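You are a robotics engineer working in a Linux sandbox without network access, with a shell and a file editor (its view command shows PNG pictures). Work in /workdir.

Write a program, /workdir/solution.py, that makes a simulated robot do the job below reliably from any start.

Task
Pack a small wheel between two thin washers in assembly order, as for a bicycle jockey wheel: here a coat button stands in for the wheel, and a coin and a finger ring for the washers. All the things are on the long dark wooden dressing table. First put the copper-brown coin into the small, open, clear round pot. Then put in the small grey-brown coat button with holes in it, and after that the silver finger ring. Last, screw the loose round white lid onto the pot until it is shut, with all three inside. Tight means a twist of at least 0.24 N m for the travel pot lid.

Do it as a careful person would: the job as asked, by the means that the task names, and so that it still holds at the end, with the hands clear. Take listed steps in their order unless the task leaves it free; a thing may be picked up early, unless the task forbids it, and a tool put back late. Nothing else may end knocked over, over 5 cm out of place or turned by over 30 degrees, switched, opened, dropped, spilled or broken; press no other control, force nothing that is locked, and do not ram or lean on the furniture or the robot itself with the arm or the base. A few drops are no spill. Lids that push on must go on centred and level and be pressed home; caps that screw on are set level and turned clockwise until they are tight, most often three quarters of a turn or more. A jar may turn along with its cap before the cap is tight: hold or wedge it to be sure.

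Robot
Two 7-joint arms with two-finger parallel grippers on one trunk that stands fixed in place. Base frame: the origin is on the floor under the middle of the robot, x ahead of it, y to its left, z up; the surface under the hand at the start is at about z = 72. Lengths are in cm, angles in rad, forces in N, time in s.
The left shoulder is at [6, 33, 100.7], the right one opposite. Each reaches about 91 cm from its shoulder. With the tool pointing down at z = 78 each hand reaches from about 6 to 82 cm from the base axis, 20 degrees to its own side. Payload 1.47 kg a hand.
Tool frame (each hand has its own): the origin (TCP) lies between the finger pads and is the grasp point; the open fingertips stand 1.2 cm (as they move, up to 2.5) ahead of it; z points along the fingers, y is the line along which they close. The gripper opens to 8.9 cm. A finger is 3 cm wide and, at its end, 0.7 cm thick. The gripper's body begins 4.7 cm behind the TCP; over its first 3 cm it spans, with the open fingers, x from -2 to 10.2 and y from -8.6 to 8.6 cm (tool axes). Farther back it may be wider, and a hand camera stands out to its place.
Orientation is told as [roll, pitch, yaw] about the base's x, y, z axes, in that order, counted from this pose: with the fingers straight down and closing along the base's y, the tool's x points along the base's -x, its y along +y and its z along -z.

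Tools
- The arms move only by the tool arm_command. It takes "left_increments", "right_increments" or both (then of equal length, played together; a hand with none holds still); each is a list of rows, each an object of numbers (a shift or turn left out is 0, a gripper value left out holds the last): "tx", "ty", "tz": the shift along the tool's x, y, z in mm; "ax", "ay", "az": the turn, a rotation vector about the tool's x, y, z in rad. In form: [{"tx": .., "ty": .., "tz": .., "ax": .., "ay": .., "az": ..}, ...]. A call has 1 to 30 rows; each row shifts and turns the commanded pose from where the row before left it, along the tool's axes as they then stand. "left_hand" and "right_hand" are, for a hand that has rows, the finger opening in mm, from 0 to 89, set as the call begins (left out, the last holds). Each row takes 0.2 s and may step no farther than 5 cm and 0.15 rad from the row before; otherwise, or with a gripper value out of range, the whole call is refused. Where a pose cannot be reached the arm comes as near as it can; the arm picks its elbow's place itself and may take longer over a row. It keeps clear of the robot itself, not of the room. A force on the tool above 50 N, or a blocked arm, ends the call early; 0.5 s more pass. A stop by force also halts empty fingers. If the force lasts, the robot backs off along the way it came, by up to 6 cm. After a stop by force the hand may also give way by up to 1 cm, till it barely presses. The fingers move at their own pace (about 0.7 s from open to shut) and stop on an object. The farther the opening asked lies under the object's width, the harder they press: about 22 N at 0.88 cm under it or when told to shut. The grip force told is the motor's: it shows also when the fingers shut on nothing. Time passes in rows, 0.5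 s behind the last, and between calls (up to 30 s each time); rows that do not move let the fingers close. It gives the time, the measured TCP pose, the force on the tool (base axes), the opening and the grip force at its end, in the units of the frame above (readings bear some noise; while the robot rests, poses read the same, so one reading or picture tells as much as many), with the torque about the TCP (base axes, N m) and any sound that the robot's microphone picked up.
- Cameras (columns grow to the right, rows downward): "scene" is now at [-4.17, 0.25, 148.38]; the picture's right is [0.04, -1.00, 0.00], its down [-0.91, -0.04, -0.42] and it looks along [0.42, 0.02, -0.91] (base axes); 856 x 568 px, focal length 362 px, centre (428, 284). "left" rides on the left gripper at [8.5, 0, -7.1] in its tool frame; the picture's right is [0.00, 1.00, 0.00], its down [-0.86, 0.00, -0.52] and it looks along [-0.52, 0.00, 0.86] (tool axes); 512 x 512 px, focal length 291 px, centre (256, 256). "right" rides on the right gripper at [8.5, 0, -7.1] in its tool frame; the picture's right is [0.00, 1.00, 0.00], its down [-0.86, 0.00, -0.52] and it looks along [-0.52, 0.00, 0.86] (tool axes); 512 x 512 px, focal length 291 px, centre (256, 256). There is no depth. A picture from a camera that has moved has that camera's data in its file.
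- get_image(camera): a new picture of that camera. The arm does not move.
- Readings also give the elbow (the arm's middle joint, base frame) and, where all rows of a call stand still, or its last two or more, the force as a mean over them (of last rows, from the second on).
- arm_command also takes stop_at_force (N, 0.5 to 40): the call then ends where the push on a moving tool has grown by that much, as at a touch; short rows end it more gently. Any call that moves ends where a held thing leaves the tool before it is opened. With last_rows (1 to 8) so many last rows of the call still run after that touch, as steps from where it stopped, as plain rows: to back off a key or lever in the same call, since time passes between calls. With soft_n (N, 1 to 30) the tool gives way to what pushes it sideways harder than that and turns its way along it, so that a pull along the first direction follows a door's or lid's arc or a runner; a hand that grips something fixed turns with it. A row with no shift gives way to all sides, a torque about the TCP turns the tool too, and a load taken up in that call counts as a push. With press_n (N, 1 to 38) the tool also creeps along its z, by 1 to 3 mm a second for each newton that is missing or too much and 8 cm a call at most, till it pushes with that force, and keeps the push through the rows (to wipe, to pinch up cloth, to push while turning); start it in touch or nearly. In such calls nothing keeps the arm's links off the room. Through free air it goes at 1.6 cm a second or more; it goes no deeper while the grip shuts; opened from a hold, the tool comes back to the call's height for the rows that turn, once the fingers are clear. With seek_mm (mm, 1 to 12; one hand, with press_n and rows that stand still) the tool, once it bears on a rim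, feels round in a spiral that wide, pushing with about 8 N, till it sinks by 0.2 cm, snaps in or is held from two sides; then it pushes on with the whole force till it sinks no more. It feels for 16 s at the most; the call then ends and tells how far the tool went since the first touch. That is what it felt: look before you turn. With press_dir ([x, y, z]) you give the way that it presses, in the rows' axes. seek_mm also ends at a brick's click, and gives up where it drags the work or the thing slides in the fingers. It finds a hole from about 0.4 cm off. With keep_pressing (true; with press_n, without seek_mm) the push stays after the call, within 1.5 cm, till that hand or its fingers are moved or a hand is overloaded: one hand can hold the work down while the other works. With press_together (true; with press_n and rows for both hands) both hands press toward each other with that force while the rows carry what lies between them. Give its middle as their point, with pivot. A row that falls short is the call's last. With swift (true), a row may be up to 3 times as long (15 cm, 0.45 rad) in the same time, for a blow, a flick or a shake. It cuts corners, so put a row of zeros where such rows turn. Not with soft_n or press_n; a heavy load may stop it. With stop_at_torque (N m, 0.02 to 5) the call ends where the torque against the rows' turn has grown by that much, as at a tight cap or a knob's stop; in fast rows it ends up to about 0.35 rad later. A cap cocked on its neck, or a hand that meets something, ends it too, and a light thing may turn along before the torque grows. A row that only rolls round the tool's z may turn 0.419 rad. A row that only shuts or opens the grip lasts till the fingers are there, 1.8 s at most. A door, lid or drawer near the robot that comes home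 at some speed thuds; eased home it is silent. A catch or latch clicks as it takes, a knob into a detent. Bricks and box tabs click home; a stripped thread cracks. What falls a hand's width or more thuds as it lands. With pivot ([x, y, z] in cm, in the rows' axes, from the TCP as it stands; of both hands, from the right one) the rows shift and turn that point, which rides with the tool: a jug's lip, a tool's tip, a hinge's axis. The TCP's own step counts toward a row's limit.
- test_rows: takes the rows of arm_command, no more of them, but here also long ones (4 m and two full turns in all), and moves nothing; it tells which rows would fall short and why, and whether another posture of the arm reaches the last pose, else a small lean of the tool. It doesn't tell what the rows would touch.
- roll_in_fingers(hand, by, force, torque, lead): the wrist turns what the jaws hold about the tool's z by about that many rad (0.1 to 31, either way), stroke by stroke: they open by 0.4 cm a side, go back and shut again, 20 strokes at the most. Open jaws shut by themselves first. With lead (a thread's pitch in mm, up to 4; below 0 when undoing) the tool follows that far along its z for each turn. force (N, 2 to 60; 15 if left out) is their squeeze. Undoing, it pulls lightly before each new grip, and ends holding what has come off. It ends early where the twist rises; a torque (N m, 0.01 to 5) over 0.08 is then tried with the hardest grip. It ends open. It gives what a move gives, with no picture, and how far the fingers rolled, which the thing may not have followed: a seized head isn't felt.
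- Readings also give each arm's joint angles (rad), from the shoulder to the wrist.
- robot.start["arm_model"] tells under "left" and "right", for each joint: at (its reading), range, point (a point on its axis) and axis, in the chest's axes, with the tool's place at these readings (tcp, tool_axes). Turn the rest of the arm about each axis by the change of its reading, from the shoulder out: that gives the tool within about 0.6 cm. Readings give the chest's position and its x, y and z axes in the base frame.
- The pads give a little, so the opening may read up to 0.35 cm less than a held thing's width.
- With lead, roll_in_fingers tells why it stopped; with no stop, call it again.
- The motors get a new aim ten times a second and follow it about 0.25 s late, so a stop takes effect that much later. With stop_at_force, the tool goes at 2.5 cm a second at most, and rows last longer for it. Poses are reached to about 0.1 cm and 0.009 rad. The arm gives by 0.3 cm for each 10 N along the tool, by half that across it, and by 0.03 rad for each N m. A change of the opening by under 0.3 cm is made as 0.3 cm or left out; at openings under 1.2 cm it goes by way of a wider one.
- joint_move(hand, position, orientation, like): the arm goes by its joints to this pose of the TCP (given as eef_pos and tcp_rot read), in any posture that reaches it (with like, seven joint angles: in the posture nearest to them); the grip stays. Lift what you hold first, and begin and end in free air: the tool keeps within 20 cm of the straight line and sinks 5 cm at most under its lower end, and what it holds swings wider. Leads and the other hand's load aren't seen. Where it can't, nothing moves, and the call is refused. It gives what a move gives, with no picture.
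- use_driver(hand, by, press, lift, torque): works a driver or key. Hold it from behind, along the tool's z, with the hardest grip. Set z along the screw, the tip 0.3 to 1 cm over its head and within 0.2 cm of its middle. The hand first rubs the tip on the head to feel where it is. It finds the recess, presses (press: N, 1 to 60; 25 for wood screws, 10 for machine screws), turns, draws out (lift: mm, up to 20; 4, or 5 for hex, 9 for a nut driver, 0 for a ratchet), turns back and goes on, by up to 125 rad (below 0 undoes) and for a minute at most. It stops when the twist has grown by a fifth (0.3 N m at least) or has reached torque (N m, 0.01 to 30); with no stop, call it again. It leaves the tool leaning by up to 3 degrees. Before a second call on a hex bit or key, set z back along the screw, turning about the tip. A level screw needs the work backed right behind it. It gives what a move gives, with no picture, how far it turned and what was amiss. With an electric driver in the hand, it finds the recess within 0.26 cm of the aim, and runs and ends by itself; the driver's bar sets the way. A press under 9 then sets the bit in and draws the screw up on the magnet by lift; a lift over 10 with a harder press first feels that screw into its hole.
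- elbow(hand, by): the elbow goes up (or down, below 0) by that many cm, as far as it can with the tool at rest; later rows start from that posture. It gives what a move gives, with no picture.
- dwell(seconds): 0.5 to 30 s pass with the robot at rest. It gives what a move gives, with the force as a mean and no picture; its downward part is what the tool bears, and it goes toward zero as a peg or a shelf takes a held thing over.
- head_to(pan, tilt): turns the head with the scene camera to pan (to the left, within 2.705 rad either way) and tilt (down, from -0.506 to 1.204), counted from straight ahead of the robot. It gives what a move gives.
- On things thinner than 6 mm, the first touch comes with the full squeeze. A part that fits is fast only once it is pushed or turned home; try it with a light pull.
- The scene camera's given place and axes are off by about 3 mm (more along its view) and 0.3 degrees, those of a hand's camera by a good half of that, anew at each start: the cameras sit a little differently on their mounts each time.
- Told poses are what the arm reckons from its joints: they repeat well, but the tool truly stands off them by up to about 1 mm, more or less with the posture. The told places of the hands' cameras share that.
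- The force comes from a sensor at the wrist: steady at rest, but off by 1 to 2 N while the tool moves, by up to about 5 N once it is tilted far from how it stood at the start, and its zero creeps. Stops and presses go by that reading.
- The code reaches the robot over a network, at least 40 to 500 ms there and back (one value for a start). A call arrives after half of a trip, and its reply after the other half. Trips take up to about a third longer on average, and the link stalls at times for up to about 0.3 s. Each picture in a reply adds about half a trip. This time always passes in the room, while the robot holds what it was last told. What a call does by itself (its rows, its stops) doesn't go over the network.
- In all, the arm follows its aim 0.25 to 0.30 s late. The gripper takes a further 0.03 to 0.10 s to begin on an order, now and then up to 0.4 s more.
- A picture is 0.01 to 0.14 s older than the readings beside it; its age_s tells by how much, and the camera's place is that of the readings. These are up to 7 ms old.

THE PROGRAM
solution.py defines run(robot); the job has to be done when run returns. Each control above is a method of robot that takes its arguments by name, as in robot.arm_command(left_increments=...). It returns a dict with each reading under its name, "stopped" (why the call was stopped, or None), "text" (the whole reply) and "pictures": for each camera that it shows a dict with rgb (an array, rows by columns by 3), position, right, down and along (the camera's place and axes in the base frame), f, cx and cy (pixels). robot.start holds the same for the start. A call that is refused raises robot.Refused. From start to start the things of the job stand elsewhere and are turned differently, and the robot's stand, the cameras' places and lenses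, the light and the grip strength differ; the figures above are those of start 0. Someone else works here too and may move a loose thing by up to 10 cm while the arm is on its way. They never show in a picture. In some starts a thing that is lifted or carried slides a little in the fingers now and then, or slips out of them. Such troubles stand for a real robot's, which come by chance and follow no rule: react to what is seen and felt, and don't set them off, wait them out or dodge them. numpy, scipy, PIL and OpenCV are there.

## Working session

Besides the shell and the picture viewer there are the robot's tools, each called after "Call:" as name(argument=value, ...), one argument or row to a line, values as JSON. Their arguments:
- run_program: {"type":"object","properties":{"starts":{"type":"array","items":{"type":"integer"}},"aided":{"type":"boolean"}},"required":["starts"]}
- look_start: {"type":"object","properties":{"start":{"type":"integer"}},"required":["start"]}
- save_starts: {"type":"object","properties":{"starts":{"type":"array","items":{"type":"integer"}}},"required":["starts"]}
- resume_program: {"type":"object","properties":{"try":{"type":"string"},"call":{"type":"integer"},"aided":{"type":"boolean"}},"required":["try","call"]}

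Start 0 reads:
time: 0.0
left_eef_pos: [43.66, 15.42, 105.81]
left_tcp_rot: [0.0, 0.0, 0.0]
left_contact_force: [0.0, 0.0, 0.0]
left_moment: [0.0, 0.0, 0.0]
left_finger_gap: 8.88
left_grasp_force: 0.1
left_joint angles: [0.702, -0.223, -0.236, 2.007, -0.052, 1.351, -2.658]
left_elbow: [5.59, 34.91, 130.4]
right_eef_pos: [39.21, -24.62, 110.28]
right_tcp_rot: [0.0, -0.002, -0.002]
right_contact_force: [0.0, 0.0, 0.0]
right_moment: [0.0, 0.0, 0.0]
right_finger_gap: 8.88
right_grasp_force: 0.2
right_joint angles: [1.333, -0.695, -0.721, 2.058, -0.438, 1.634, -2.431]
right_elbow: [5.68, -49.1, 125.69]
chest position: [-0.01, 0.0, 100.69]
chest axes: [[1.0, -0.0002, 0.0], [0.0002, 1.0, 0.0], [0.0, 0.0, 1.0]]
head pan, tilt: [0.042, 1.14]
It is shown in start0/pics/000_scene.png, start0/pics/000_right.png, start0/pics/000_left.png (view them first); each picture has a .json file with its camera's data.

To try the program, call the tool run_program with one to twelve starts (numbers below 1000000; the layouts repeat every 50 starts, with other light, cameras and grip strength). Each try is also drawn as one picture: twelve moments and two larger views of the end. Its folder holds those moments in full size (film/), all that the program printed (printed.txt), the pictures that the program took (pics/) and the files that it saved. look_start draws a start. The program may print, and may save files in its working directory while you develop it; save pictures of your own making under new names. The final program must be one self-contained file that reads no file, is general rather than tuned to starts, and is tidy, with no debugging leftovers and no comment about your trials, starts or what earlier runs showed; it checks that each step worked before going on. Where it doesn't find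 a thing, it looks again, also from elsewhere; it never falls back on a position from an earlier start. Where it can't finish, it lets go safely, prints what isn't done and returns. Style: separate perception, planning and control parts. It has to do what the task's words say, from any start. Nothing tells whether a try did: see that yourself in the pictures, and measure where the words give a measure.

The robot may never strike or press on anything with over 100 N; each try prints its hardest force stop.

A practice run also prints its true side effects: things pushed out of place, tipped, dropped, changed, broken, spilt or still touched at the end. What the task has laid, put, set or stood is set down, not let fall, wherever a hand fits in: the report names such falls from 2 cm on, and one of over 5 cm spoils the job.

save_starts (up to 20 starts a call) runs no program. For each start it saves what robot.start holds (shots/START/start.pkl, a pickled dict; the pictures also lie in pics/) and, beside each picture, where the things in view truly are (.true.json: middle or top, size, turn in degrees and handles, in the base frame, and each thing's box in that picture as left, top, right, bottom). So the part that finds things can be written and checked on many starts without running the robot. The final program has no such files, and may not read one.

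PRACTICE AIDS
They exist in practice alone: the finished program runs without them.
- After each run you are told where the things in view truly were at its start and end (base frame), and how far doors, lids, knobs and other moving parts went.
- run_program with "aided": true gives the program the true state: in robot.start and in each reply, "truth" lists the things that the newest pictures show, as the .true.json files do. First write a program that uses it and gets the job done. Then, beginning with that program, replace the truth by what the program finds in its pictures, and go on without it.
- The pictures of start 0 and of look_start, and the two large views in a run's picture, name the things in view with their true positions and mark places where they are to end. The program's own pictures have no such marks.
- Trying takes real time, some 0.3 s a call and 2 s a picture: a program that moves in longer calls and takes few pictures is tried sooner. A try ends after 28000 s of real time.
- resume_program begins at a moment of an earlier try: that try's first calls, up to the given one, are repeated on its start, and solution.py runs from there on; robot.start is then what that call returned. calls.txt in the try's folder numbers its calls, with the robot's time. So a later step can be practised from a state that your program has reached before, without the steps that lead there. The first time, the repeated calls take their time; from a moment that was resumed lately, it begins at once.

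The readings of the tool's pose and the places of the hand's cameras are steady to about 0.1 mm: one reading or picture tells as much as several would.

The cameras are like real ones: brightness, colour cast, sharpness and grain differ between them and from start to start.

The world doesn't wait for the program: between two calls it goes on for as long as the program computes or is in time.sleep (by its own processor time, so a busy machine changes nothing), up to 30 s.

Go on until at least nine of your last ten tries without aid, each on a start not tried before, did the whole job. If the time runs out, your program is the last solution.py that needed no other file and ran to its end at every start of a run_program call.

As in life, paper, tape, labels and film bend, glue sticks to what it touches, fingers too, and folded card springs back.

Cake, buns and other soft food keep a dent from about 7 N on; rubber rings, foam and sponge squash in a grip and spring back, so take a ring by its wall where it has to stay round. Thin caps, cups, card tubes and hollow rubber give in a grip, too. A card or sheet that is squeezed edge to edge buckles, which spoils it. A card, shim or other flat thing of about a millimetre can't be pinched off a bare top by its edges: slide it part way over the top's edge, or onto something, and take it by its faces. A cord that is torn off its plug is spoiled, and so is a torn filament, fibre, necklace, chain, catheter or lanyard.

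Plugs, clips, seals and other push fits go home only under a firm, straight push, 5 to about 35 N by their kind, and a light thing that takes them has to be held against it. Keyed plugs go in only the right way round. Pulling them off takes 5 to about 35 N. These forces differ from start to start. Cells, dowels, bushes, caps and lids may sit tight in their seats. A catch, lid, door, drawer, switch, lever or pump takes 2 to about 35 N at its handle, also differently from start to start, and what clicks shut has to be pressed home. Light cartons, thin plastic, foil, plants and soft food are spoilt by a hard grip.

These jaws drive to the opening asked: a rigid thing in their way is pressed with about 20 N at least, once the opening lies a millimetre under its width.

```bash
cd /workdir; ls -laR . | head -50; nproc; free -g; python3 -c "import numpy, scipy, cv2, PIL; print(numpy.__version__, scipy.__version__, cv2.__version__, PIL.__version__)"; cat start0/pics/*.json
```

```text
.:
total 16
drwxr-xr-x  4 agent agent 4096 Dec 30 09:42 .
drwxr-xr-x 22 root  root  4096 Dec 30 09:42 ..
drwxr-xr-x  2 agent agent 4096 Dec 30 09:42 pics
drwxr-xr-x  3 agent agent 4096 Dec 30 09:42 start0

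./pics:
total 8
drwxr-xr-x 2 agent agent 4096 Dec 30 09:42 .
drwxr-xr-x 4 agent agent 4096 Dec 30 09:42 ..

./start0:
total 12
drwxr-xr-x 3 agent agent 4096 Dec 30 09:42 .
drwxr-xr-x 4 agent agent 4096 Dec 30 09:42 ..
drwxr-xr-x 2 agent agent 4096 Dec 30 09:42 pics

./start0/pics:
total 1392
drwxr-xr-x 2 agent agent   4096 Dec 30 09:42 .
drwxr-xr-x 3 agent agent   4096 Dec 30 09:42 ..
-rw-r--r-- 1 agent agent    194 Jan  1  1970 000_left.json
-rw-r--r-- 1 agent agent 387262 Jan  1  1970 000_left.png
-rw-r--r-- 1 agent agent    194 Jan  1  1970 000_right.json
-rw-r--r-- 1 agent agent 398027 Jan  1  1970 000_right.png
-rw-r--r-- 1 agent agent    195 Jan  1  1970 000_scene.json
-rw-r--r-- 1 agent agent 612272 Jan  1  1970 000_scene.png
2
               total        used        free      shared  buff/cache   available
Mem:               3           0           3           0           0           3
Swap:              0           0           0
2.3.5 1.16.1 4.12.0 12.3.0
{"position": [35.18, 15.49, 112.87], "right": [-0.0008, 1.0, -0.0006], "down": [0.8567, 0.001, 0.5157], "along": [0.5157, -0.0001, -0.8567], "f": 290.7, "cx": 256.0, "cy": 256.0, "age_s": 0.015}{"position": [30.74, -24.6, 117.34], "right": [0.0018, 1.0, 0.0002], "down": [0.8559, -0.0018, 0.5173], "along": [0.5173, -0.0008, -0.8559], "f": 290.7, "cx": 256.0, "cy": 256.0, "age_s": 0.029}{"position": [-4.17, 0.25, 148.38], "right": [0.0415, -0.9991, 0.0], "down": [-0.9075, -0.0377, -0.4184], "along": [0.4181, 0.0174, -0.9083], "f": 362.4, "cx": 428.0, "cy": 284.0, "age_s": 0.022}
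```

View /workdir/start0/pics/000_scene.png

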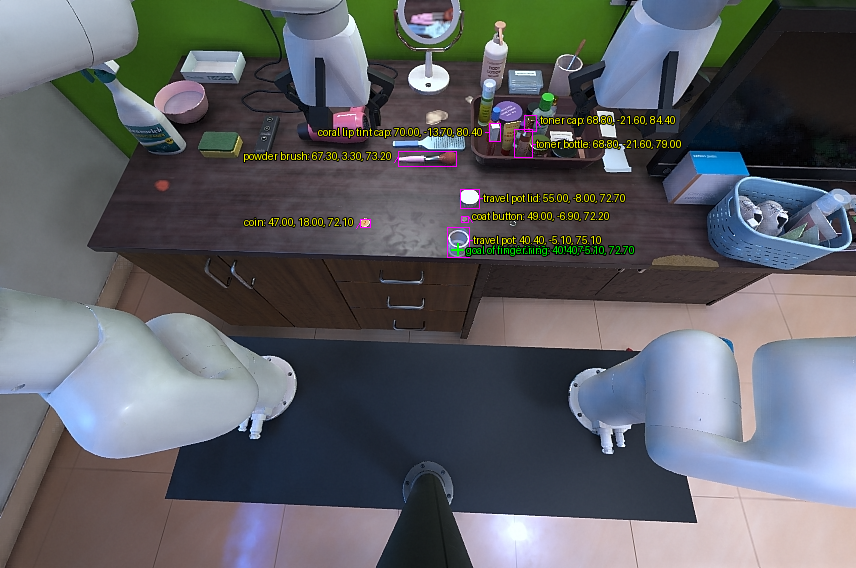

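View /workdir/start0/pics/000_right.png

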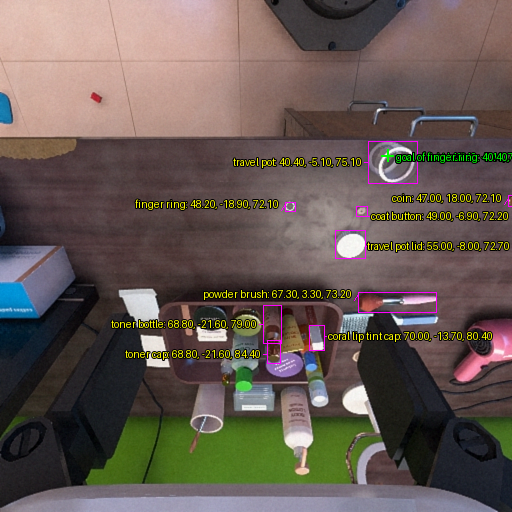

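View /workdir/start0/pics/000_left.png

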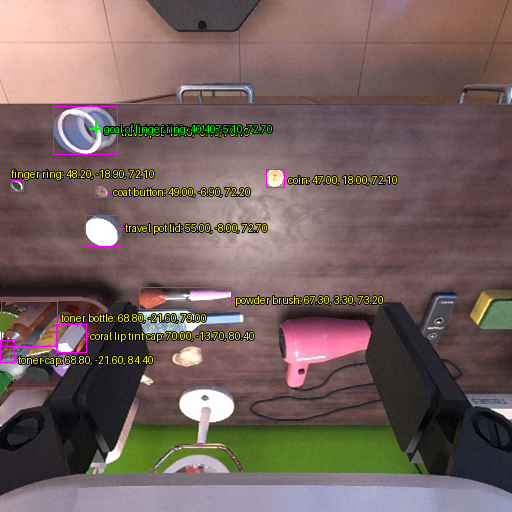

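Call:
save_starts(
  starts=[0,1,2,3,4,5,6,7,8,9,10,11,12,13,14,15,16,17,18,19],
)

```text
shots/0: start.pkl, pics/000_scene.true.json, pics/000_right.true.json, pics/000_left.true.json
shots/1: start.pkl, pics/000_scene.true.json, pics/000_right.true.json, pics/000_left.true.json
shots/2: start.pkl, pics/000_scene.true.json, pics/000_right.true.json, pics/000_left.true.json
shots/3: start.pkl, pics/000_scene.true.json, pics/000_right.true.json, pics/000_left.true.json
shots/4: start.pkl, pics/000_scene.true.json, pics/000_right.true.json, pics/000_left.true.json
shots/5: start.pkl, pics/000_scene.true.json, pics/000_right.true.json, pics/000_left.true.json
shots/6: start.pkl, pics/000_scene.true.json, pics/000_right.true.json, pics/000_left.true.json
shots/7: start.pkl, pics/000_scene.true.json, pics/000_right.true.json, pics/000_left.true.json
shots/8: start.pkl, pics/000_scene.true.json, pics/000_right.true.json, pics/000_left.true.json
shots/9: start.pkl, pics/000_scene.true.json, pics/000_right.true.json, pics/000_left.true.json
shots/10: start.pkl, pics/000_scene.true.json, pics/000_right.true.json, pics/000_left.true.json
shots/11: start.pkl, pics/000_scene.true.json, pics/000_right.true.json, pics/000_left.true.json
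shots/12: start.pkl, pics/000_scene.true.json, pics/000_right.true.json, pics/000_left.true.json
shots/13: start.pkl, pics/000_scene.true.json, pics/000_right.true.json, pics/000_left.true.json
shots/14: start.pkl, pics/000_scene.true.json, pics/000_right.true.json, pics/000_left.true.json
shots/15: start.pkl, pics/000_scene.true.json, pics/000_right.true.json, pics/000_left.true.json
shots/16: start.pkl, pics/000_scene.true.json, pics/000_right.true.json, pics/000_left.true.json
shots/17: start.pkl, pics/000_scene.true.json, pics/000_right.true.json, pics/000_left.true.json
shots/18: start.pkl, pics/000_scene.true.json, pics/000_right.true.json, pics/000_left.true.json
shots/19: start.pkl, pics/000_scene.true.json, pics/000_right.true.json, pics/000_left.true.json
```

```bash
cd /workdir; ls -R shots/0; cat shots/0/pics/000_scene.true.json; echo; cat shots/0/pics/000_right.true.json; echo; python3 -c "
import pickle
d=pickle.load(open('shots/0/start.pkl','rb'))
for k,v in d.items():
    if k=='pictures':
        for c,p in v.items(): print(c,{a:(b if a!='rgb' else (b.shape,b.dtype)) for a,b in p.items()})
    else: print(k,repr(v))
"
```

```text
shots/0:
pics
start.pkl

shots/0/pics:
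000_left.json
000_left.png
000_left.true.json
000_right.json
000_right.png
000_right.true.json
000_scene.json
000_scene.png
000_scene.true.json
{"time_s": 0.0, "things": [{"name": "coin", "centre": [47.0, 18.0, 72.1], "size": [2.4, 2.4, 0.2], "yaw": -90.0, "tilt": 0, "foot_top_z": [72.0, 72.2], "box": [360, 219, 370, 227]}, {"name": "travel pot", "centre": [40.4, -5.1, 75.1], "size": [4.9, 4.9, 6.2], "yaw": -92.0, "tilt": 0, "foot_top_z": [72.0, 78.2], "box": [447, 227, 469, 257]}, {"name": "coat button", "centre": [49.0, -6.9, 72.2], "size": [1.8, 1.8, 0.4], "yaw": 59.0, "tilt": 0, "foot_top_z": [72.0, 72.3], "box": [461, 216, 468, 222]}, {"name": "finger ring", "centre": [48.2, -18.9, 72.1], "size": [1.6, 1.6, 0.2], "yaw": 26.0, "tilt": 0, "foot_top_z": [72.0, 72.2]}, {"name": "toner cap", "centre": [68.8, -21.6, 84.4], "size": [2.0, 2.0, 3.2], "yaw": -40.0, "tilt": 0, "foot_top_z": [82.8, 86.0], "box": [524, 115, 536, 131]}, {"name": "travel pot lid", "centre": [55.0, -8.0, 72.7], "size": [4.7, 4.7, 1.5], "yaw": -90.0, "tilt": 0, "foot_top_z": [72.0, 73.5], "box": [460, 189, 479, 208]}, {"name": "powder brush", "centre": [67.3, 3.3, 73.2], "size": [3.7, 3.7, 15.5], "yaw": -32.0, "tilt": 85, "foot_top_z": [70.4, 76.1], "box": [398, 151, 456, 166]}, {"name": "toner bottle", "centre": [68.8, -21.6, 79.0], "size": [2.8, 2.8, 13.3], "yaw": -40.0, "tilt": 0, "foot_top_z": [72.4, 85.7], "box": [514, 129, 532, 157]}, {"name": "coral lip tint cap", "centre": [70.0, -13.7, 80.4], "size": [1.8, 1.8, 4.2], "yaw": -78.0, "tilt": 0, "foot_top_z": [78.3, 82.5], "box": [489, 123, 500, 141]}]}
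{"time_s": 0.0, "things": [{"name": "coin", "centre": [47.0, 18.0, 72.1], "size": [2.4, 2.4, 0.2], "yaw": -90.0, "tilt": 0, "foot_top_z": [72.0, 72.2], "box": [508, 195, 512, 206]}, {"name": "travel pot", "centre": [40.4, -5.1, 75.1], "size": [4.9, 4.9, 6.2], "yaw": -92.0, "tilt": 0, "foot_top_z": [72.0, 78.2], "box": [368, 141, 417, 183]}, {"name": "coat button", "centre": [49.0, -6.9, 72.2], "size": [1.8, 1.8, 0.4], "yaw": 59.0, "tilt": 0, "foot_top_z": [72.0, 72.3], "box": [356, 206, 367, 216]}, {"name": "finger ring", "centre": [48.2, -18.9, 72.1], "size": [1.6, 1.6, 0.2], "yaw": 26.0, "tilt": 0, "foot_top_z": [72.0, 72.2], "box": [285, 202, 295, 211]}, {"name": "toner cap", "centre": [68.8, -21.6, 84.4], "size": [2.0, 2.0, 3.2], "yaw": -40.0, "tilt": 0, "foot_top_z": [82.8, 86.0], "box": [267, 340, 280, 363]}, {"name": "travel pot lid", "centre": [55.0, -8.0, 72.7], "size": [4.7, 4.7, 1.5], "yaw": -90.0, "tilt": 0, "foot_top_z": [72.0, 73.5], "box": [335, 230, 365, 258]}, {"name": "powder brush", "centre": [67.3, 3.3, 73.2], "size": [3.7, 3.7, 15.5], "yaw": -32.0, "tilt": 85, "foot_top_z": [70.4, 76.1], "box": [358, 292, 436, 312]}, {"name": "toner bottle", "centre": [68.8, -21.6, 79.0], "size": [2.8, 2.8, 13.3], "yaw": -40.0, "tilt": 0, "foot_top_z": [72.4, 85.7], "box": [263, 305, 281, 343]}, {"name": "coral lip tint cap", "centre": [70.0, -13.7, 80.4], "size": [1.8, 1.8, 4.2], "yaw": -78.0, "tilt": 0, "foot_top_z": [78.3, 82.5], "box": [309, 325, 324, 350]}]}
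stopped None
text 'time: 0.0\nleft_eef_pos: [43.66, 15.42, 105.81]\nleft_tcp_rot: [0.0, 0.0, 0.0]\nleft_contact_force: [0.0, 0.0, 0.0]\nleft_moment: [0.0, 0.0, 0.0]\nleft_finger_gap: 8.88\nleft_grasp_force: 0.1\nleft_joint angles: [0.702, -0.223, -0.236, 2.007, -0.052, 1.351, -2.658]\nleft_elbow: [5.59, 34.91, 130.4]\nright_eef_pos: [39.21, -24.62, 110.28]\nright_tcp_rot: [0.0, -0.002, -0.002]\nright_contact_force: [0.0, 0.0, 0.0]\nright_moment: [0.0, 0.0, 0.0]\nright_finger_gap: 8.88\nright_grasp_force: 0.2\nright_joint angles: [1.333, -0.695, -0.721, 2.058, -0.438, 1.634, -2.431]\nright_elbow: [5.68, -49.1, 125.69]\nchest position: [-0.01, 0.0, 100.69]\nchest axes: [[1.0, -0.0002, 0.0], [0.0002, 1.0, 0.0], [0.0, 0.0, 1.0]]\nhead pan, tilt: [0.042, 1.14]'
time 0.0
left_eef_pos [43.66, 15.42, 105.81]
left_tcp_rot [0.0, 0.0, 0.0]
left_contact_force [0.0, 0.0, 0.0]
left_moment [0.0, 0.0, 0.0]
left_finger_gap 8.88
left_grasp_force 0.1
left_joint angles [0.702, -0.223, -0.236, 2.007, -0.052, 1.351, -2.658]
left_elbow [5.59, 34.91, 130.4]
right_eef_pos [39.21, -24.62, 110.28]
right_tcp_rot [0.0, -0.002, -0.002]
right_contact_force [0.0, 0.0, 0.0]
right_moment [0.0, 0.0, 0.0]
right_finger_gap 8.88
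right_grasp_force 0.2
right_joint angles [1.333, -0.695, -0.721, 2.058, -0.438, 1.634, -2.431]
right_elbow [5.68, -49.1, 125.69]
chest position [-0.01, 0.0, 100.69]
chest axes [[1.0, -0.0002, 0.0], [0.0002, 1.0, 0.0], [0.0, 0.0, 1.0]]
head pan, tilt [0.042, 1.14]
scene {'position': array([ -4.17,   0.25, 148.38]), 'right': array([ 0.0415, -0.9991,  0.    ]), 'down': array([-0.9075, -0.0377, -0.4184]), 'along': array([ 0.4181,  0.0174, -0.9083]), 'f': 362.4, 'cx': 428.0, 'cy': 284.0, 'age_s': 0.022, 'rgb': ((568, 856, 3), dtype('uint8'))}
right {'position': array([ 30.74, -24.6 , 117.34]), 'right': array([1.8e-03, 1.0e+00, 2.0e-04]), 'down': array([ 0.8559, -0.0018,  0.5173]), 'along': array([ 5.173e-01, -8.000e-04, -8.559e-01]), 'f': 290.7, 'cx': 256.0, 'cy': 256.0, 'age_s': 0.029, 'rgb': ((512, 512, 3), dtype('uint8'))}
left {'position': array([ 35.18,  15.49, 112.87]), 'right': array([-8.e-04,  1.e+00, -6.e-04]), 'down': array([0.8567, 0.001 , 0.5157]), 'along': array([ 5.157e-01, -1.000e-04, -8.567e-01]), 'f': 290.7, 'cx': 256.0, 'cy': 256.0, 'age_s': 0.015, 'rgb': ((512, 512, 3), dtype('uint8'))}
arm_model {'left': {'at': [0.70145, -0.22323, -0.23579, 2.00783, -0.05236, 1.35141, -2.65779], 'range': [[-3.05433, 3.05433], [-2.02458, 2.05949], [-3.05433, 3.05433], [-0.05236, 3.15905], [-3.05433, 3.05433], [-1.65806, 3.10669], [-3.05433, 3.05433]], 'point': [[6.0, 33.0, 0.0], [6.0, 33.0, 0.0], [1.04, 37.19, 28.57], [5.64, 34.91, 29.7], [36.93, 18.97, 29.8], [36.93, 18.97, 29.8], [43.65, 15.43, 20.1]], 'axis': [[0.0, 0.0, -1.0], [0.6454, 0.7639, 0.0], [0.1691, -0.1429, -0.9752], [0.4536, 0.8897, -0.0517], [-0.8644, 0.4533, 0.2177], [0.4643, 0.8857, -0.0007], [0.0004, 0.0006, 1.0]], 'slides': [False, False, False, False, False, False, False], 'tcp': [43.65, 15.42, 5.12], 'tool_axes':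 [[-1.0, -0.0009, 0.0004], [-0.0009, 1.0, -0.0006], [-0.0004, -0.0006, -1.0]]}, 'right': {'at': [1.33413, -0.69412, -0.721, 2.05792, -0.4379, 1.6345, -2.43037], 'range': [[-3.05433, 3.05433], [-2.02458, 2.05949], [-3.05433, 3.05433], [-0.05236, 3.15905], [-3.05433, 3.05433], [-1.65806, 3.10669], [-3.05433, 3.05433]], 'point': [[6.0, -33.0, 0.0], [6.0, -33.0, 0.0], [1.6, -51.22, 22.52], [5.68, -49.09, 25.04], [33.4, -29.6, 34.27], [33.4, -29.6, 34.27], [39.18, -24.65, 24.58]], 'axis': [[0.0, 0.0, 1.0], [-0.9721, 0.2345, 0.0], [-0.15, -0.6219, 0.7686], [-0.6112, 0.6694, 0.4223], [0.757, 0.6502, 0.0648], [-0.6516, 0.7586, -0.0008], [0.0015, 0.0001, -1.0]], 'slides': [False, False, False, False, False, False, False], 'tcp': [39.2, -24.65, 9.6], 'tool_axes': [[-1.0, 0.0015, -0.0015], [0.0015, 1.0, 0.0001], [0.0015, 0.0001, -1.0]]}}
```

Call:
save_starts(
  starts=[20,21,22,23,24,25,26,27,28,29,30,31,32,33,34,35,36,37,38,39],
)

```text
shots/20: start.pkl, pics/000_scene.true.json, pics/000_right.true.json, pics/000_left.true.json
shots/21: start.pkl, pics/000_scene.true.json, pics/000_right.true.json, pics/000_left.true.json
shots/22: start.pkl, pics/000_scene.true.json, pics/000_right.true.json, pics/000_left.true.json
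shots/23: start.pkl, pics/000_scene.true.json, pics/000_right.true.json, pics/000_left.true.json
shots/24: start.pkl, pics/000_scene.true.json, pics/000_right.true.json, pics/000_left.true.json
shots/25: start.pkl, pics/000_scene.true.json, pics/000_right.true.json, pics/000_left.true.json
shots/26: start.pkl, pics/000_scene.true.json, pics/000_right.true.json, pics/000_left.true.json
shots/27: start.pkl, pics/000_scene.true.json, pics/000_right.true.json, pics/000_left.true.json
shots/28: start.pkl, pics/000_scene.true.json, pics/000_right.true.json, pics/000_left.true.json
shots/29: start.pkl, pics/000_scene.true.json, pics/000_right.true.json, pics/000_left.true.json
shots/30: start.pkl, pics/000_scene.true.json, pics/000_right.true.json, pics/000_left.true.json
shots/31: start.pkl, pics/000_scene.true.json, pics/000_right.true.json, pics/000_left.true.json
shots/32: start.pkl, pics/000_scene.true.json, pics/000_right.true.json, pics/000_left.true.json
shots/33: start.pkl, pics/000_scene.true.json, pics/000_right.true.json, pics/000_left.true.json
shots/34: start.pkl, pics/000_scene.true.json, pics/000_right.true.json, pics/000_left.true.json
shots/35: start.pkl, pics/000_scene.true.json, pics/000_right.true.json, pics/000_left.true.json
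shots/36: start.pkl, pics/000_scene.true.json, pics/000_right.true.json, pics/000_left.true.json
shots/37: start.pkl, pics/000_scene.true.json, pics/000_right.true.json, pics/000_left.true.json
shots/38: start.pkl, pics/000_scene.true.json, pics/000_right.true.json, pics/000_left.true.json
shots/39: start.pkl, pics/000_scene.true.json, pics/000_right.true.json, pics/000_left.true.json
```

```bash
cd /workdir; cat > tab.py <<'E'
import json,pickle,glob,os,sys
for s in sorted(int(x) for x in os.listdir('shots')):
    d=pickle.load(open(f'shots/{s}/start.pkl','rb'))
    th={}
    for c in ('scene','left','right'):
        for t in json.load(open(f'shots/{s}/pics/000_{c}.true.json'))['things']:
            th[t['name']]=t
    out=f'{s:3d} '
    for n in ('coin','coat button','finger ring','travel pot','travel pot lid'):
        t=th.get(n)
        out+= (f"{n[-4:]} {t['centre'][0]:.0f},{t['centre'][1]:.0f} s{t['size'][0]},{t['size'][2]} | " if t else f'{n} ?? | ')
    print(out, th['travel pot']['foot_top_z'], d['head pan, tilt'], [round(x) for x in d['left_eef_pos']],[round(x) for x in d['right_eef_pos']])
E
python3 tab.py
```

```text
  0 coin 47,18 s2.4,0.2 | tton 49,-7 s1.8,0.4 | ring 48,-19 s1.6,0.2 |  pot 40,-5 s4.9,6.2 |  lid 55,-8 s4.7,1.5 |  [72.0, 78.2] [0.042, 1.14] [44, 15, 106] [39, -25, 110]
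  1 coin 57,18 s2.4,0.2 | tton 60,-6 s1.8,0.4 | ring 57,-16 s1.6,0.2 |  pot 62,0 s4.9,6.2 |  lid 65,-8 s4.7,1.5 |  [72.0, 78.2] [0.298, 0.852] [38, 11, 108] [41, -21, 107]
  2 coin 51,12 s2.4,0.2 | tton 52,-8 s1.8,0.4 | ring 52,-22 s1.6,0.2 |  pot 55,6 s4.9,6.2 |  lid 60,-13 s4.7,1.5 |  [72.0, 78.2] [0.194, 1.011] [44, 15, 107] [44, -16, 107]
  3 coin 51,19 s2.4,0.2 | tton 54,-5 s1.8,0.4 | ring 52,-17 s1.6,0.2 |  pot 65,10 s4.9,6.2 |  lid 60,-8 s4.7,1.5 |  [72.0, 78.2] [-0.253, 0.997] [43, 18, 106] [43, -17, 107]
  4 coin 50,21 s2.4,0.2 | tton 54,-1 s1.8,0.4 | ring 50,-11 s1.6,0.2 |  pot 60,10 s4.9,6.2 |  lid 60,-3 s4.7,1.5 |  [72.0, 78.2] [0.449, 0.97] [41, 21, 108] [38, -9, 108]
  5 coin 52,13 s2.4,0.2 | tton 52,-12 s1.8,0.4 | ring 52,-21 s1.6,0.2 |  pot 48,0 s4.9,6.2 |  lid 60,-13 s4.7,1.5 |  [72.0, 78.2] [0.208, 1.066] [43, 16, 107] [40, -23, 109]
  6 coin 51,17 s2.4,0.2 | tton 52,-7 s1.8,0.4 | ring 53,-19 s1.6,0.2 |  pot 53,0 s4.9,6.2 |  lid 60,-8 s4.7,1.5 |  [72.0, 78.2] [-0.264, 0.909] [43, 16, 101] [43, -16, 105]
  7 coin 54,20 s2.4,0.2 | tton 50,-6 s1.8,0.4 | ring 52,-17 s1.6,0.2 |  pot 54,28 s4.9,6.2 |  lid 60,-8 s4.7,1.5 |  [72.0, 78.2] [0.182, 0.871] [46, 27, 99] [38, -10, 107]
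  8 coin 52,12 s2.4,0.2 | tton 52,-12 s1.8,0.4 | ring 53,-20 s1.6,0.2 |  pot 45,-11 s4.9,6.2 |  lid 60,-13 s4.7,1.5 |  [72.0, 78.2] [0.047, 0.81] [50, 9, 106] [39, -24, 105]
  9 coin 52,18 s2.4,0.2 | tton 48,-5 s1.8,0.4 | ring 52,-17 s1.6,0.2 |  pot 53,5 s4.9,6.2 |  lid 60,-8 s4.7,1.5 |  [72.0, 78.2] [-0.014, 0.953] [47, 25, 101] [42, -20, 101]
 10 coin 47,12 s2.4,0.2 | tton 50,-9 s1.8,0.4 | ring 48,-24 s1.6,0.2 |  pot 44,-12 s4.9,6.2 |  lid 55,-13 s4.7,1.5 |  [72.0, 78.2] [-0.099, 0.801] [39, 4, 109] [42, -35, 105]
 11 coin 46,19 s2.4,0.2 | tton 45,-4 s1.8,0.4 | ring 46,-19 s1.6,0.2 |  pot 60,11 s4.9,6.2 |  lid 55,-8 s4.7,1.5 |  [72.0, 78.2] [0.173, 1.068] [46, 23, 103] [49, -22, 100]
 12 coin 56,21 s2.4,0.2 | tton 59,1 s1.8,0.4 | ring 57,-12 s1.6,0.2 |  pot 66,12 s4.9,6.2 |  lid 65,-3 s4.7,1.5 |  [72.0, 78.2] [0.429, 1.016] [42, 19, 104] [44, -15, 99]
 13 coin 58,20 s2.4,0.2 | tton 57,-4 s1.8,0.4 | ring 57,-18 s1.6,0.2 |  pot 67,13 s4.9,6.2 |  lid 65,-8 s4.7,1.5 |  [72.0, 78.2] [0.099, 0.984] [41, 22, 108] [42, -19, 102]
 14 coin 49,19 s2.4,0.2 | tton 48,-3 s1.8,0.4 | ring 47,-17 s1.6,0.2 |  pot 57,12 s4.9,6.2 |  lid 55,-8 s4.7,1.5 |  [72.0, 78.2] [0.077, 1.096] [40, 23, 108] [45, -11, 105]
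 15 coin 51,11 s2.4,0.2 | tton 54,-10 s1.8,0.4 | ring 52,-22 s1.6,0.2 |  pot 51,20 s4.9,6.2 |  lid 60,-13 s4.7,1.5 |  [72.0, 78.2] [-0.002, 0.969] [36, 16, 110] [42, -19, 101]
 16 coin 52,24 s2.4,0.2 | tton 53,1 s1.8,0.4 | ring 52,-13 s1.6,0.2 |  pot 56,32 s4.9,6.2 |  lid 60,-3 s4.7,1.5 |  [72.0, 78.2] [0.297, 0.915] [47, 34, 106] [45, -10, 104]
 17 coin 47,14 s2.4,0.2 | tton 47,-8 s1.8,0.4 | ring 46,-23 s1.6,0.2 |  pot 45,-18 s4.9,6.2 |  lid 55,-13 s4.7,1.5 |  [72.0, 78.2] [0.131, 0.965] [46, 6, 101] [41, -33, 110]
 18 coin 52,18 s2.4,0.2 | tton 49,-6 s1.8,0.4 | ring 51,-18 s1.6,0.2 |  pot 47,1 s4.9,6.2 |  lid 60,-8 s4.7,1.5 |  [72.0, 78.2] [0.129, 0.85] [43, 17, 105] [41, -21, 103]
 19 coin 52,18 s2.4,0.2 | tton 53,-4 s1.8,0.4 | ring 52,-17 s1.6,0.2 |  pot 48,-11 s4.9,6.2 |  lid 60,-8 s4.7,1.5 |  [72.0, 78.2] [0.169, 0.768] [38, 8, 110] [42, -19, 108]
 20 coin 52,13 s2.4,0.2 | tton 49,-12 s1.8,0.4 | ring 50,-22 s1.6,0.2 |  pot 52,21 s4.9,6.2 |  lid 60,-13 s4.7,1.5 |  [72.0, 78.2] [-0.168, 0.768] [41, 22, 107] [37, -14, 110]
 21 coin 59,25 s2.4,0.2 | tton 58,-1 s1.8,0.4 | ring 59,-14 s1.6,0.2 |  pot 70,27 s4.9,6.2 |  lid 65,-3 s4.7,1.5 |  [72.0, 78.2] [0.229, 1.014] [45, 28, 103] [44, -13, 105]
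 22 coin 52,13 s2.4,0.2 | tton 50,-10 s1.8,0.4 | ring 54,-21 s1.6,0.2 |  pot 63,15 s4.9,6.2 |  lid 60,-13 s4.7,1.5 |  [72.0, 78.2] [0.168, 0.778] [35, 17, 110] [42, -19, 105]
 23 coin 49,13 s2.4,0.2 | tton 48,-9 s1.8,0.4 | ring 49,-20 s1.6,0.2 |  pot 57,10 s4.9,6.2 |  lid 55,-13 s4.7,1.5 |  [72.0, 78.2] [-0.03, 0.901] [44, 14, 101] [41, -21, 105]
 24 coin 54,13 s2.4,0.2 | tton 52,-11 s1.8,0.4 | ring 53,-20 s1.6,0.2 |  pot 48,4 s4.9,6.2 |  lid 60,-13 s4.7,1.5 |  [72.0, 78.2] [-0.173, 1.122] [44, 14, 100] [42, -20, 107]
 25 coin 47,18 s2.4,0.2 | tton 49,-5 s1.8,0.4 | ring 47,-17 s1.6,0.2 |  pot 47,13 s4.9,6.2 |  lid 55,-8 s4.7,1.5 |  [72.0, 78.2] [-0.258, 0.974] [41, 21, 108] [38, -8, 108]
 26 coin 50,18 s2.4,0.2 | tton 53,-6 s1.8,0.4 | ring 52,-17 s1.6,0.2 |  pot 57,1 s4.9,6.2 |  lid 60,-8 s4.7,1.5 |  [72.0, 78.2] [0.288, 0.836] [43, 18, 105] [43, -18, 107]
 27 coin 47,18 s2.4,0.2 | tton 47,-5 s1.8,0.4 | ring 47,-17 s1.6,0.2 |  pot 53,25 s4.9,6.2 |  lid 55,-8 s4.7,1.5 |  [72.0, 78.2] [0.422, 0.874] [39, 26, 108] [46, -9, 104]
 28 coin 56,24 s2.4,0.2 | tton 58,-2 s1.8,0.4 | ring 57,-12 s1.6,0.2 |  pot 68,24 s4.9,6.2 |  lid 65,-3 s4.7,1.5 |  [72.0, 78.2] [0.129, 0.997] [39, 26, 110] [45, -10, 103]
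 29 coin 57,18 s2.4,0.2 | tton 54,-3 s1.8,0.4 | ring 58,-18 s1.6,0.2 |  pot 57,-12 s4.9,6.2 | travel pot lid ?? |  [72.0, 78.2] [-0.133, 0.911] [38, 11, 107] [35, -18, 110]
 30 coin 52,23 s2.4,0.2 | tton 50,1 s1.8,0.4 | ring 51,-12 s1.6,0.2 |  pot 63,17 s4.9,6.2 |  lid 60,-3 s4.7,1.5 |  [72.0, 78.2] [0.021, 1.061] [44, 28, 102] [44, -14, 103]
 31 coin 54,15 s2.4,0.2 | tton 50,-8 s1.8,0.4 | ring 54,-20 s1.6,0.2 |  pot 57,21 s4.9,6.2 |  lid 60,-13 s4.7,1.5 |  [72.0, 78.2] [-0.337, 0.77] [39, 25, 108] [43, -18, 103]
 32 coin 57,21 s2.4,0.2 | tton 55,0 s1.8,0.4 | ring 57,-14 s1.6,0.2 |  pot 66,23 s4.9,6.2 |  lid 65,-3 s4.7,1.5 |  [72.0, 78.2] [-0.028, 0.901] [42, 33, 106] [39, -6, 108]
 33 coin 52,13 s2.4,0.2 | tton 55,-8 s1.8,0.4 | ring 53,-20 s1.6,0.2 |  pot 66,15 s4.9,6.2 |  lid 60,-13 s4.7,1.5 |  [72.0, 78.2] [0.117, 0.976] [41, 21, 108] [42, -19, 106]
 34 coin 54,20 s2.4,0.2 | tton 52,-4 s1.8,0.4 | ring 52,-17 s1.6,0.2 |  pot 59,26 s4.9,6.2 |  lid 60,-8 s4.7,1.5 |  [72.0, 78.2] [0.344, 1.014] [46, 27, 100] [46, -6, 104]
 35 coin 57,24 s2.4,0.2 | tton 54,-1 s1.8,0.4 | ring 56,-13 s1.6,0.2 |  pot 73,23 s4.9,6.2 |  lid 65,-3 s4.7,1.5 |  [72.0, 78.2] [-0.154, 0.836] [47, 26, 100] [38, -11, 109]
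 36 coin 58,20 s2.4,0.2 | tton 57,-4 s1.8,0.4 | ring 57,-17 s1.6,0.2 |  pot 70,10 s4.9,6.2 |  lid 65,-8 s4.7,1.5 |  [72.0, 78.2] [0.323, 0.668] [40, 24, 106] [37, -13, 108]
 37 coin 52,23 s2.4,0.2 | tton 53,-1 s1.8,0.4 | ring 51,-14 s1.6,0.2 |  pot 46,16 s4.9,6.2 |  lid 60,-3 s4.7,1.5 |  [72.0, 78.2] [0.368, 1.065] [42, 28, 104] [46, -7, 102]
 38 coin 52,24 s2.4,0.2 | tton 54,0 s1.8,0.4 | ring 51,-14 s1.6,0.2 |  pot 46,11 s4.9,6.2 |  lid 60,-3 s4.7,1.5 |  [72.0, 78.2] [-0.152, 1.107] [46, 27, 102] [43, -16, 107]
 39 coin 56,20 s2.4,0.2 | tton 58,-4 s1.8,0.4 | ring 56,-16 s1.6,0.2 |  pot 51,-10 s4.9,6.2 |  lid 65,-8 s4.7,1.5 |  [72.0, 78.2] [-0.202, 0.922] [44, 13, 106] [41, -27, 105]
```

```bash
cd /workdir; python3 -c "
from PIL import Image
for name,ss in (('a',[1,3,7,8]),('b',[21,29,35,17])):
    W=Image.new('RGB',(856*2,568*2))
    for i,s in enumerate(ss):
        W.paste(Image.open(f'shots/{s}/pics/000_scene.png'),((i%2)*856,(i//2)*568))
    W.save(f'/tmp/m_{name}.png')
"
```

```text
(no output)
```

View /tmp/m_a.png

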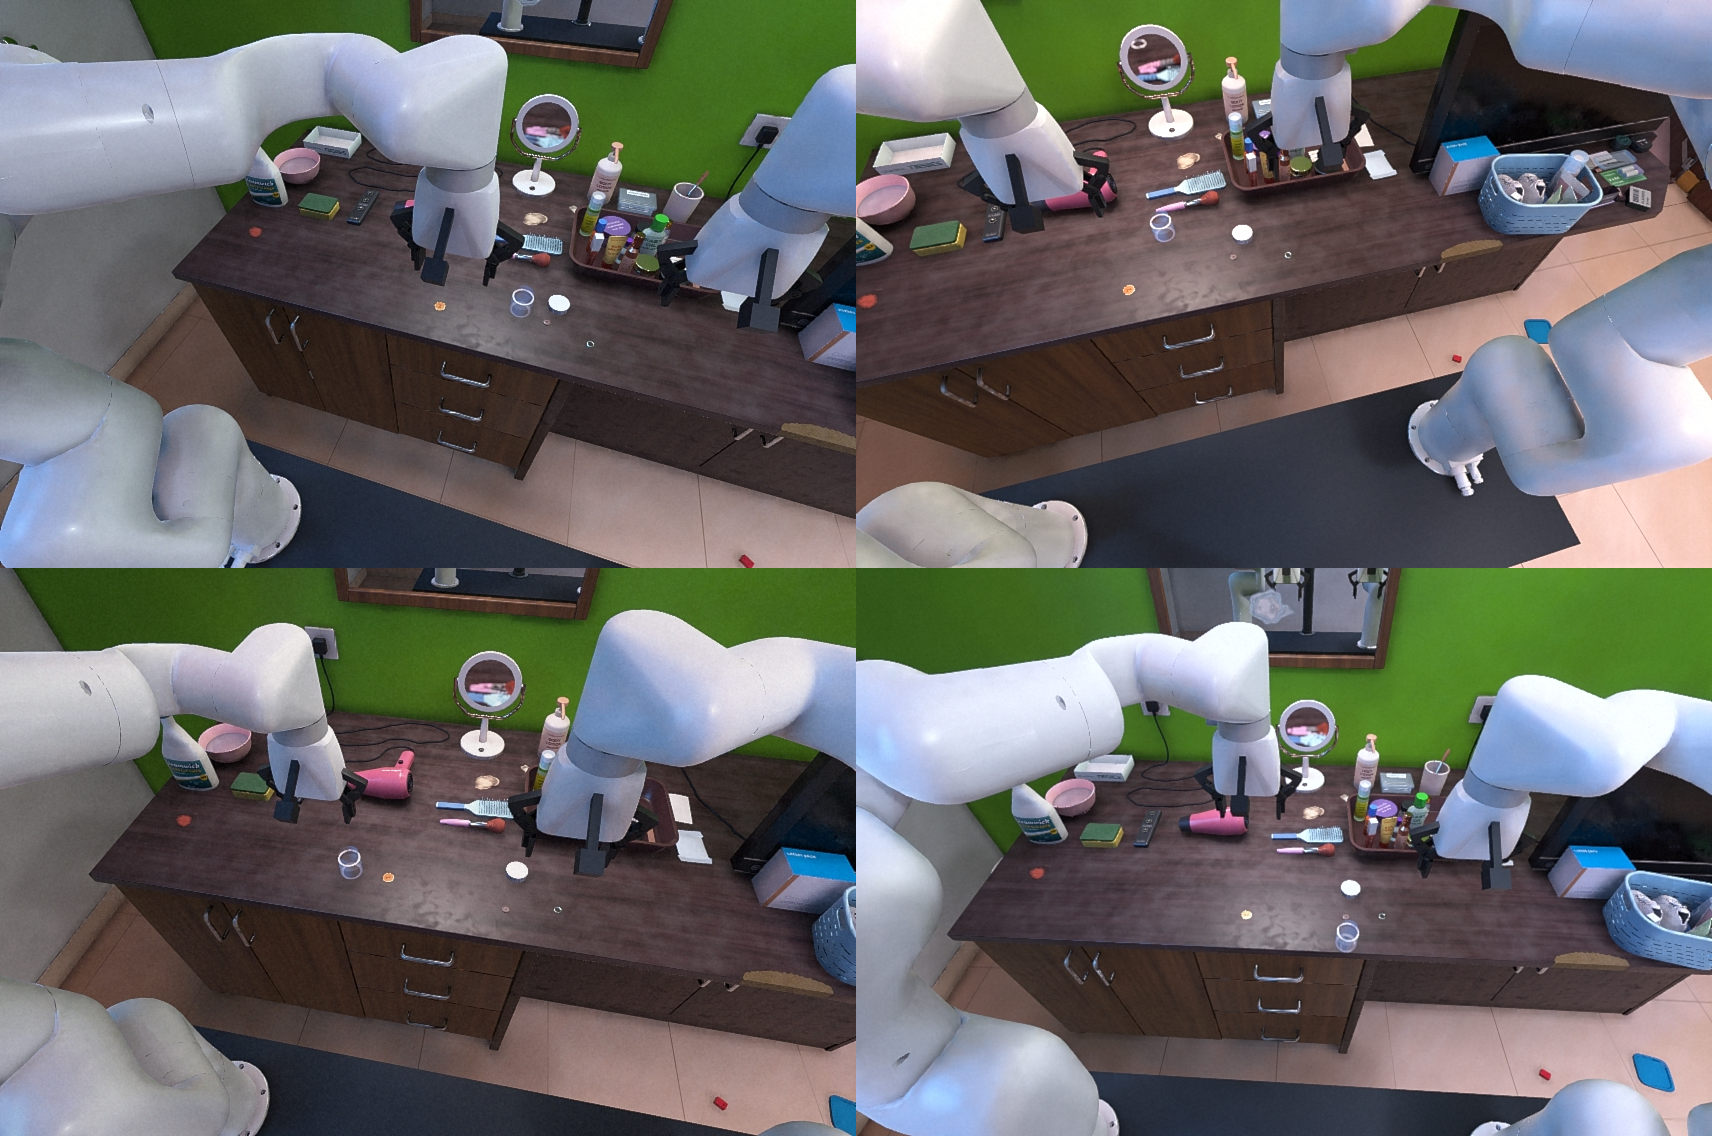

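View /tmp/m_b.png

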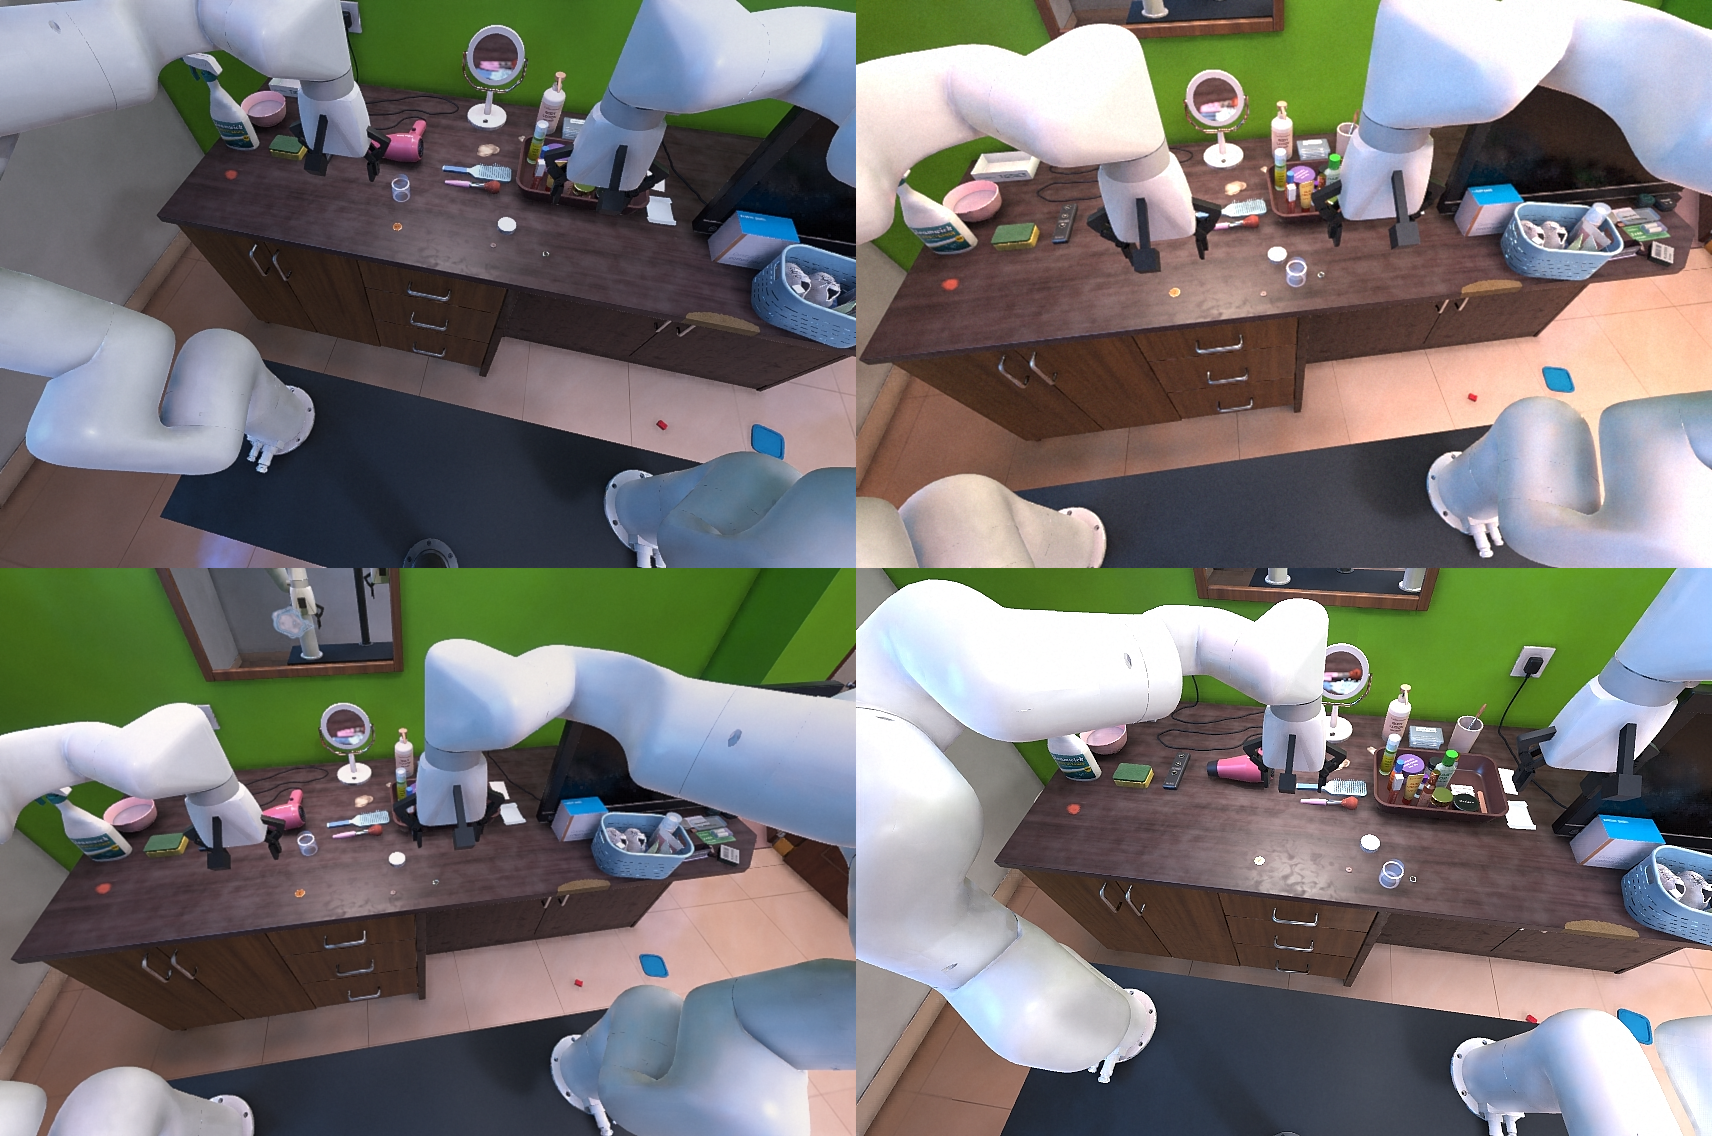

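```bash
mkdir -p /workdir/dev; cd /workdir
cat > dev/base.py <<'E'
import numpy as np, cv2, pickle, time
from scipy.spatial.transform import Rotation as Rot
R0 = np.diag([-1., 1., -1.])
def rpy2R(rpy): return Rot.from_euler('xyz', rpy).as_matrix() @ R0
def R2rpy(R): return Rot.from_matrix(R @ R0).as_euler('xyz')
def down(yaw=0., pitch=0.): return Rot.from_euler('z', yaw).as_matrix() @ Rot.from_euler('y', pitch).as_matrix() @ R0
class Bot:
    def __init__(s, robot):
        s.r = robot; s.last = dict(robot.start); s.n = 0; s.truth = {}
        s.take(robot.start)
    def take(s, rep):
        s.last.update(rep)
        for t in rep.get('truth', []) or []:
            s.truth[t['name']] = t
        return rep
    def pose(s, h): return np.array(s.last[h + '_eef_pos'], float), rpy2R(s.last[h + '_tcp_rot'])
    def rows(s, h, p, R, step=4.0, astep=0.14):
        p0, Ra = s.pose(h)
        if R is None: R = Ra
        rv = Rot.from_matrix(Ra.T @ R).as_rotvec()
        d = np.array(p, float) - p0
        n = max(1, int(np.ceil(np.linalg.norm(d) / step)), int(np.ceil(np.linalg.norm(rv) / astep)))
        out = []
        for i in range(n):
            Ri = Ra @ Rot.from_rotvec(rv * i / n).as_matrix()
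            t = Ri.T @ d / n * 10; a = rv / n
            out.append(dict(tx=t[0], ty=t[1], tz=t[2], ax=a[0], ay=a[1], az=a[2]))
        return [{k: float(v) for k, v in r.items()} for r in out]
    def cmd(s, h, rows, gap=None, **kw):
        if gap is not None: kw[h + '_hand'] = float(gap * 10)
        kw[h + '_increments'] = rows
        return s.take(s.r.arm_command(**kw))
    def move(s, h, p, R=None, gap=None, step=4.0, astep=0.14, **kw):
        rows = s.rows(h, p, R, step, astep)
        while rows:
            rep = s.cmd(h, rows[:30], gap, **kw); rows = rows[30:]
            if rep['stopped']: break
        return rep
    def grip(s, h, gap, n=1): return s.cmd(h, [{}] * n, gap)
    def pic(s, cam, name=None):
        rep = s.take(s.r.get_image(camera=cam)); p = rep['pictures'][cam]
        if name: cv2.imwrite(name + '.png', p['rgb'][..., ::-1])
        return p
    def show(s, h, tag=''):
        L = s.last
        print(tag, 't', L['time'], h, L[h + '_eef_pos'], L[h + '_tcp_rot'], 'F', L[h + '_contact_force'], 'M', L[h + '_moment'], 'gap', L[h + '_finger_gap'], L[h + '_grasp_force'], 'stop', L['stopped'])
E
cat > dev/e1.py <<'E'
def run(robot):
    b = Bot(robot)
    print(robot.start['truth'])
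    c = np.array(b.truth['coin']['centre'])
    rep = b.move('left', [c[0], c[1], 84], down(0), gap=5)
    print(rep['text']); print(rep.keys(), list(rep['pictures']))
    b.pic('left', 'coin84')
    b.move('left', [c[0], c[1], 77], down(0), gap=3.4); b.show('left')
    b.pic('left', 'coin77')
    for g in (8.9, 6, 4.7, 3.4, 2.4, 1.8, 1.2, 0):
        b.move('left', [c[0] + 6, c[1] + 3, 76], down(0), gap=g); b.grip('left', g)
        rep = b.move('left', [c[0] + 6, c[1] + 3, 72], down(0), step=0.2, stop_at_force=3); b.show('left', f'touch {g}')
        if g == 8.9: print(rep['text'])
        b.take(robot.dwell(seconds=0.5)); b.show('left', 'dwell')
    b.move('left', [c[0] + 6, c[1] + 3, 90], down(0), gap=2.4)
    for n in ('travel pot', 'travel pot lid', 'coat button', 'finger ring'):
        t = np.array(b.truth[n]['centre'])
        z = b.truth[n]['foot_top_z'][1]
        b.move('right', [t[0], t[1], 90], down(0), gap=6.5)
        b.move('right', [t[0], t[1], z + 4], down(0)); b.show('right', n)
        b.pic('right', n.replace(' ', '_'))
        b.move('right', [t[0], t[1], 90], down(0))
    # side view of the left fingers with the right camera
    b.move('left', [50, 14, 92], down(0), gap=2.4)
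    rep = b.move('right', [50, -8, 96], Rot.from_euler('z', np.pi / 2).as_matrix() @ down(0, -0.9), gap=8.9); b.show('right')
    b.pic('right', 'fing_a')
    b.move('left', [50, 14, 92], down(-np.pi / 2), gap=2.4); b.show('left')
    b.pic('right', 'fing_b')
    b.pic('scene', 'scene')
E
cat dev/base.py dev/e1.py > solution.py
```

```text
(no output)
```

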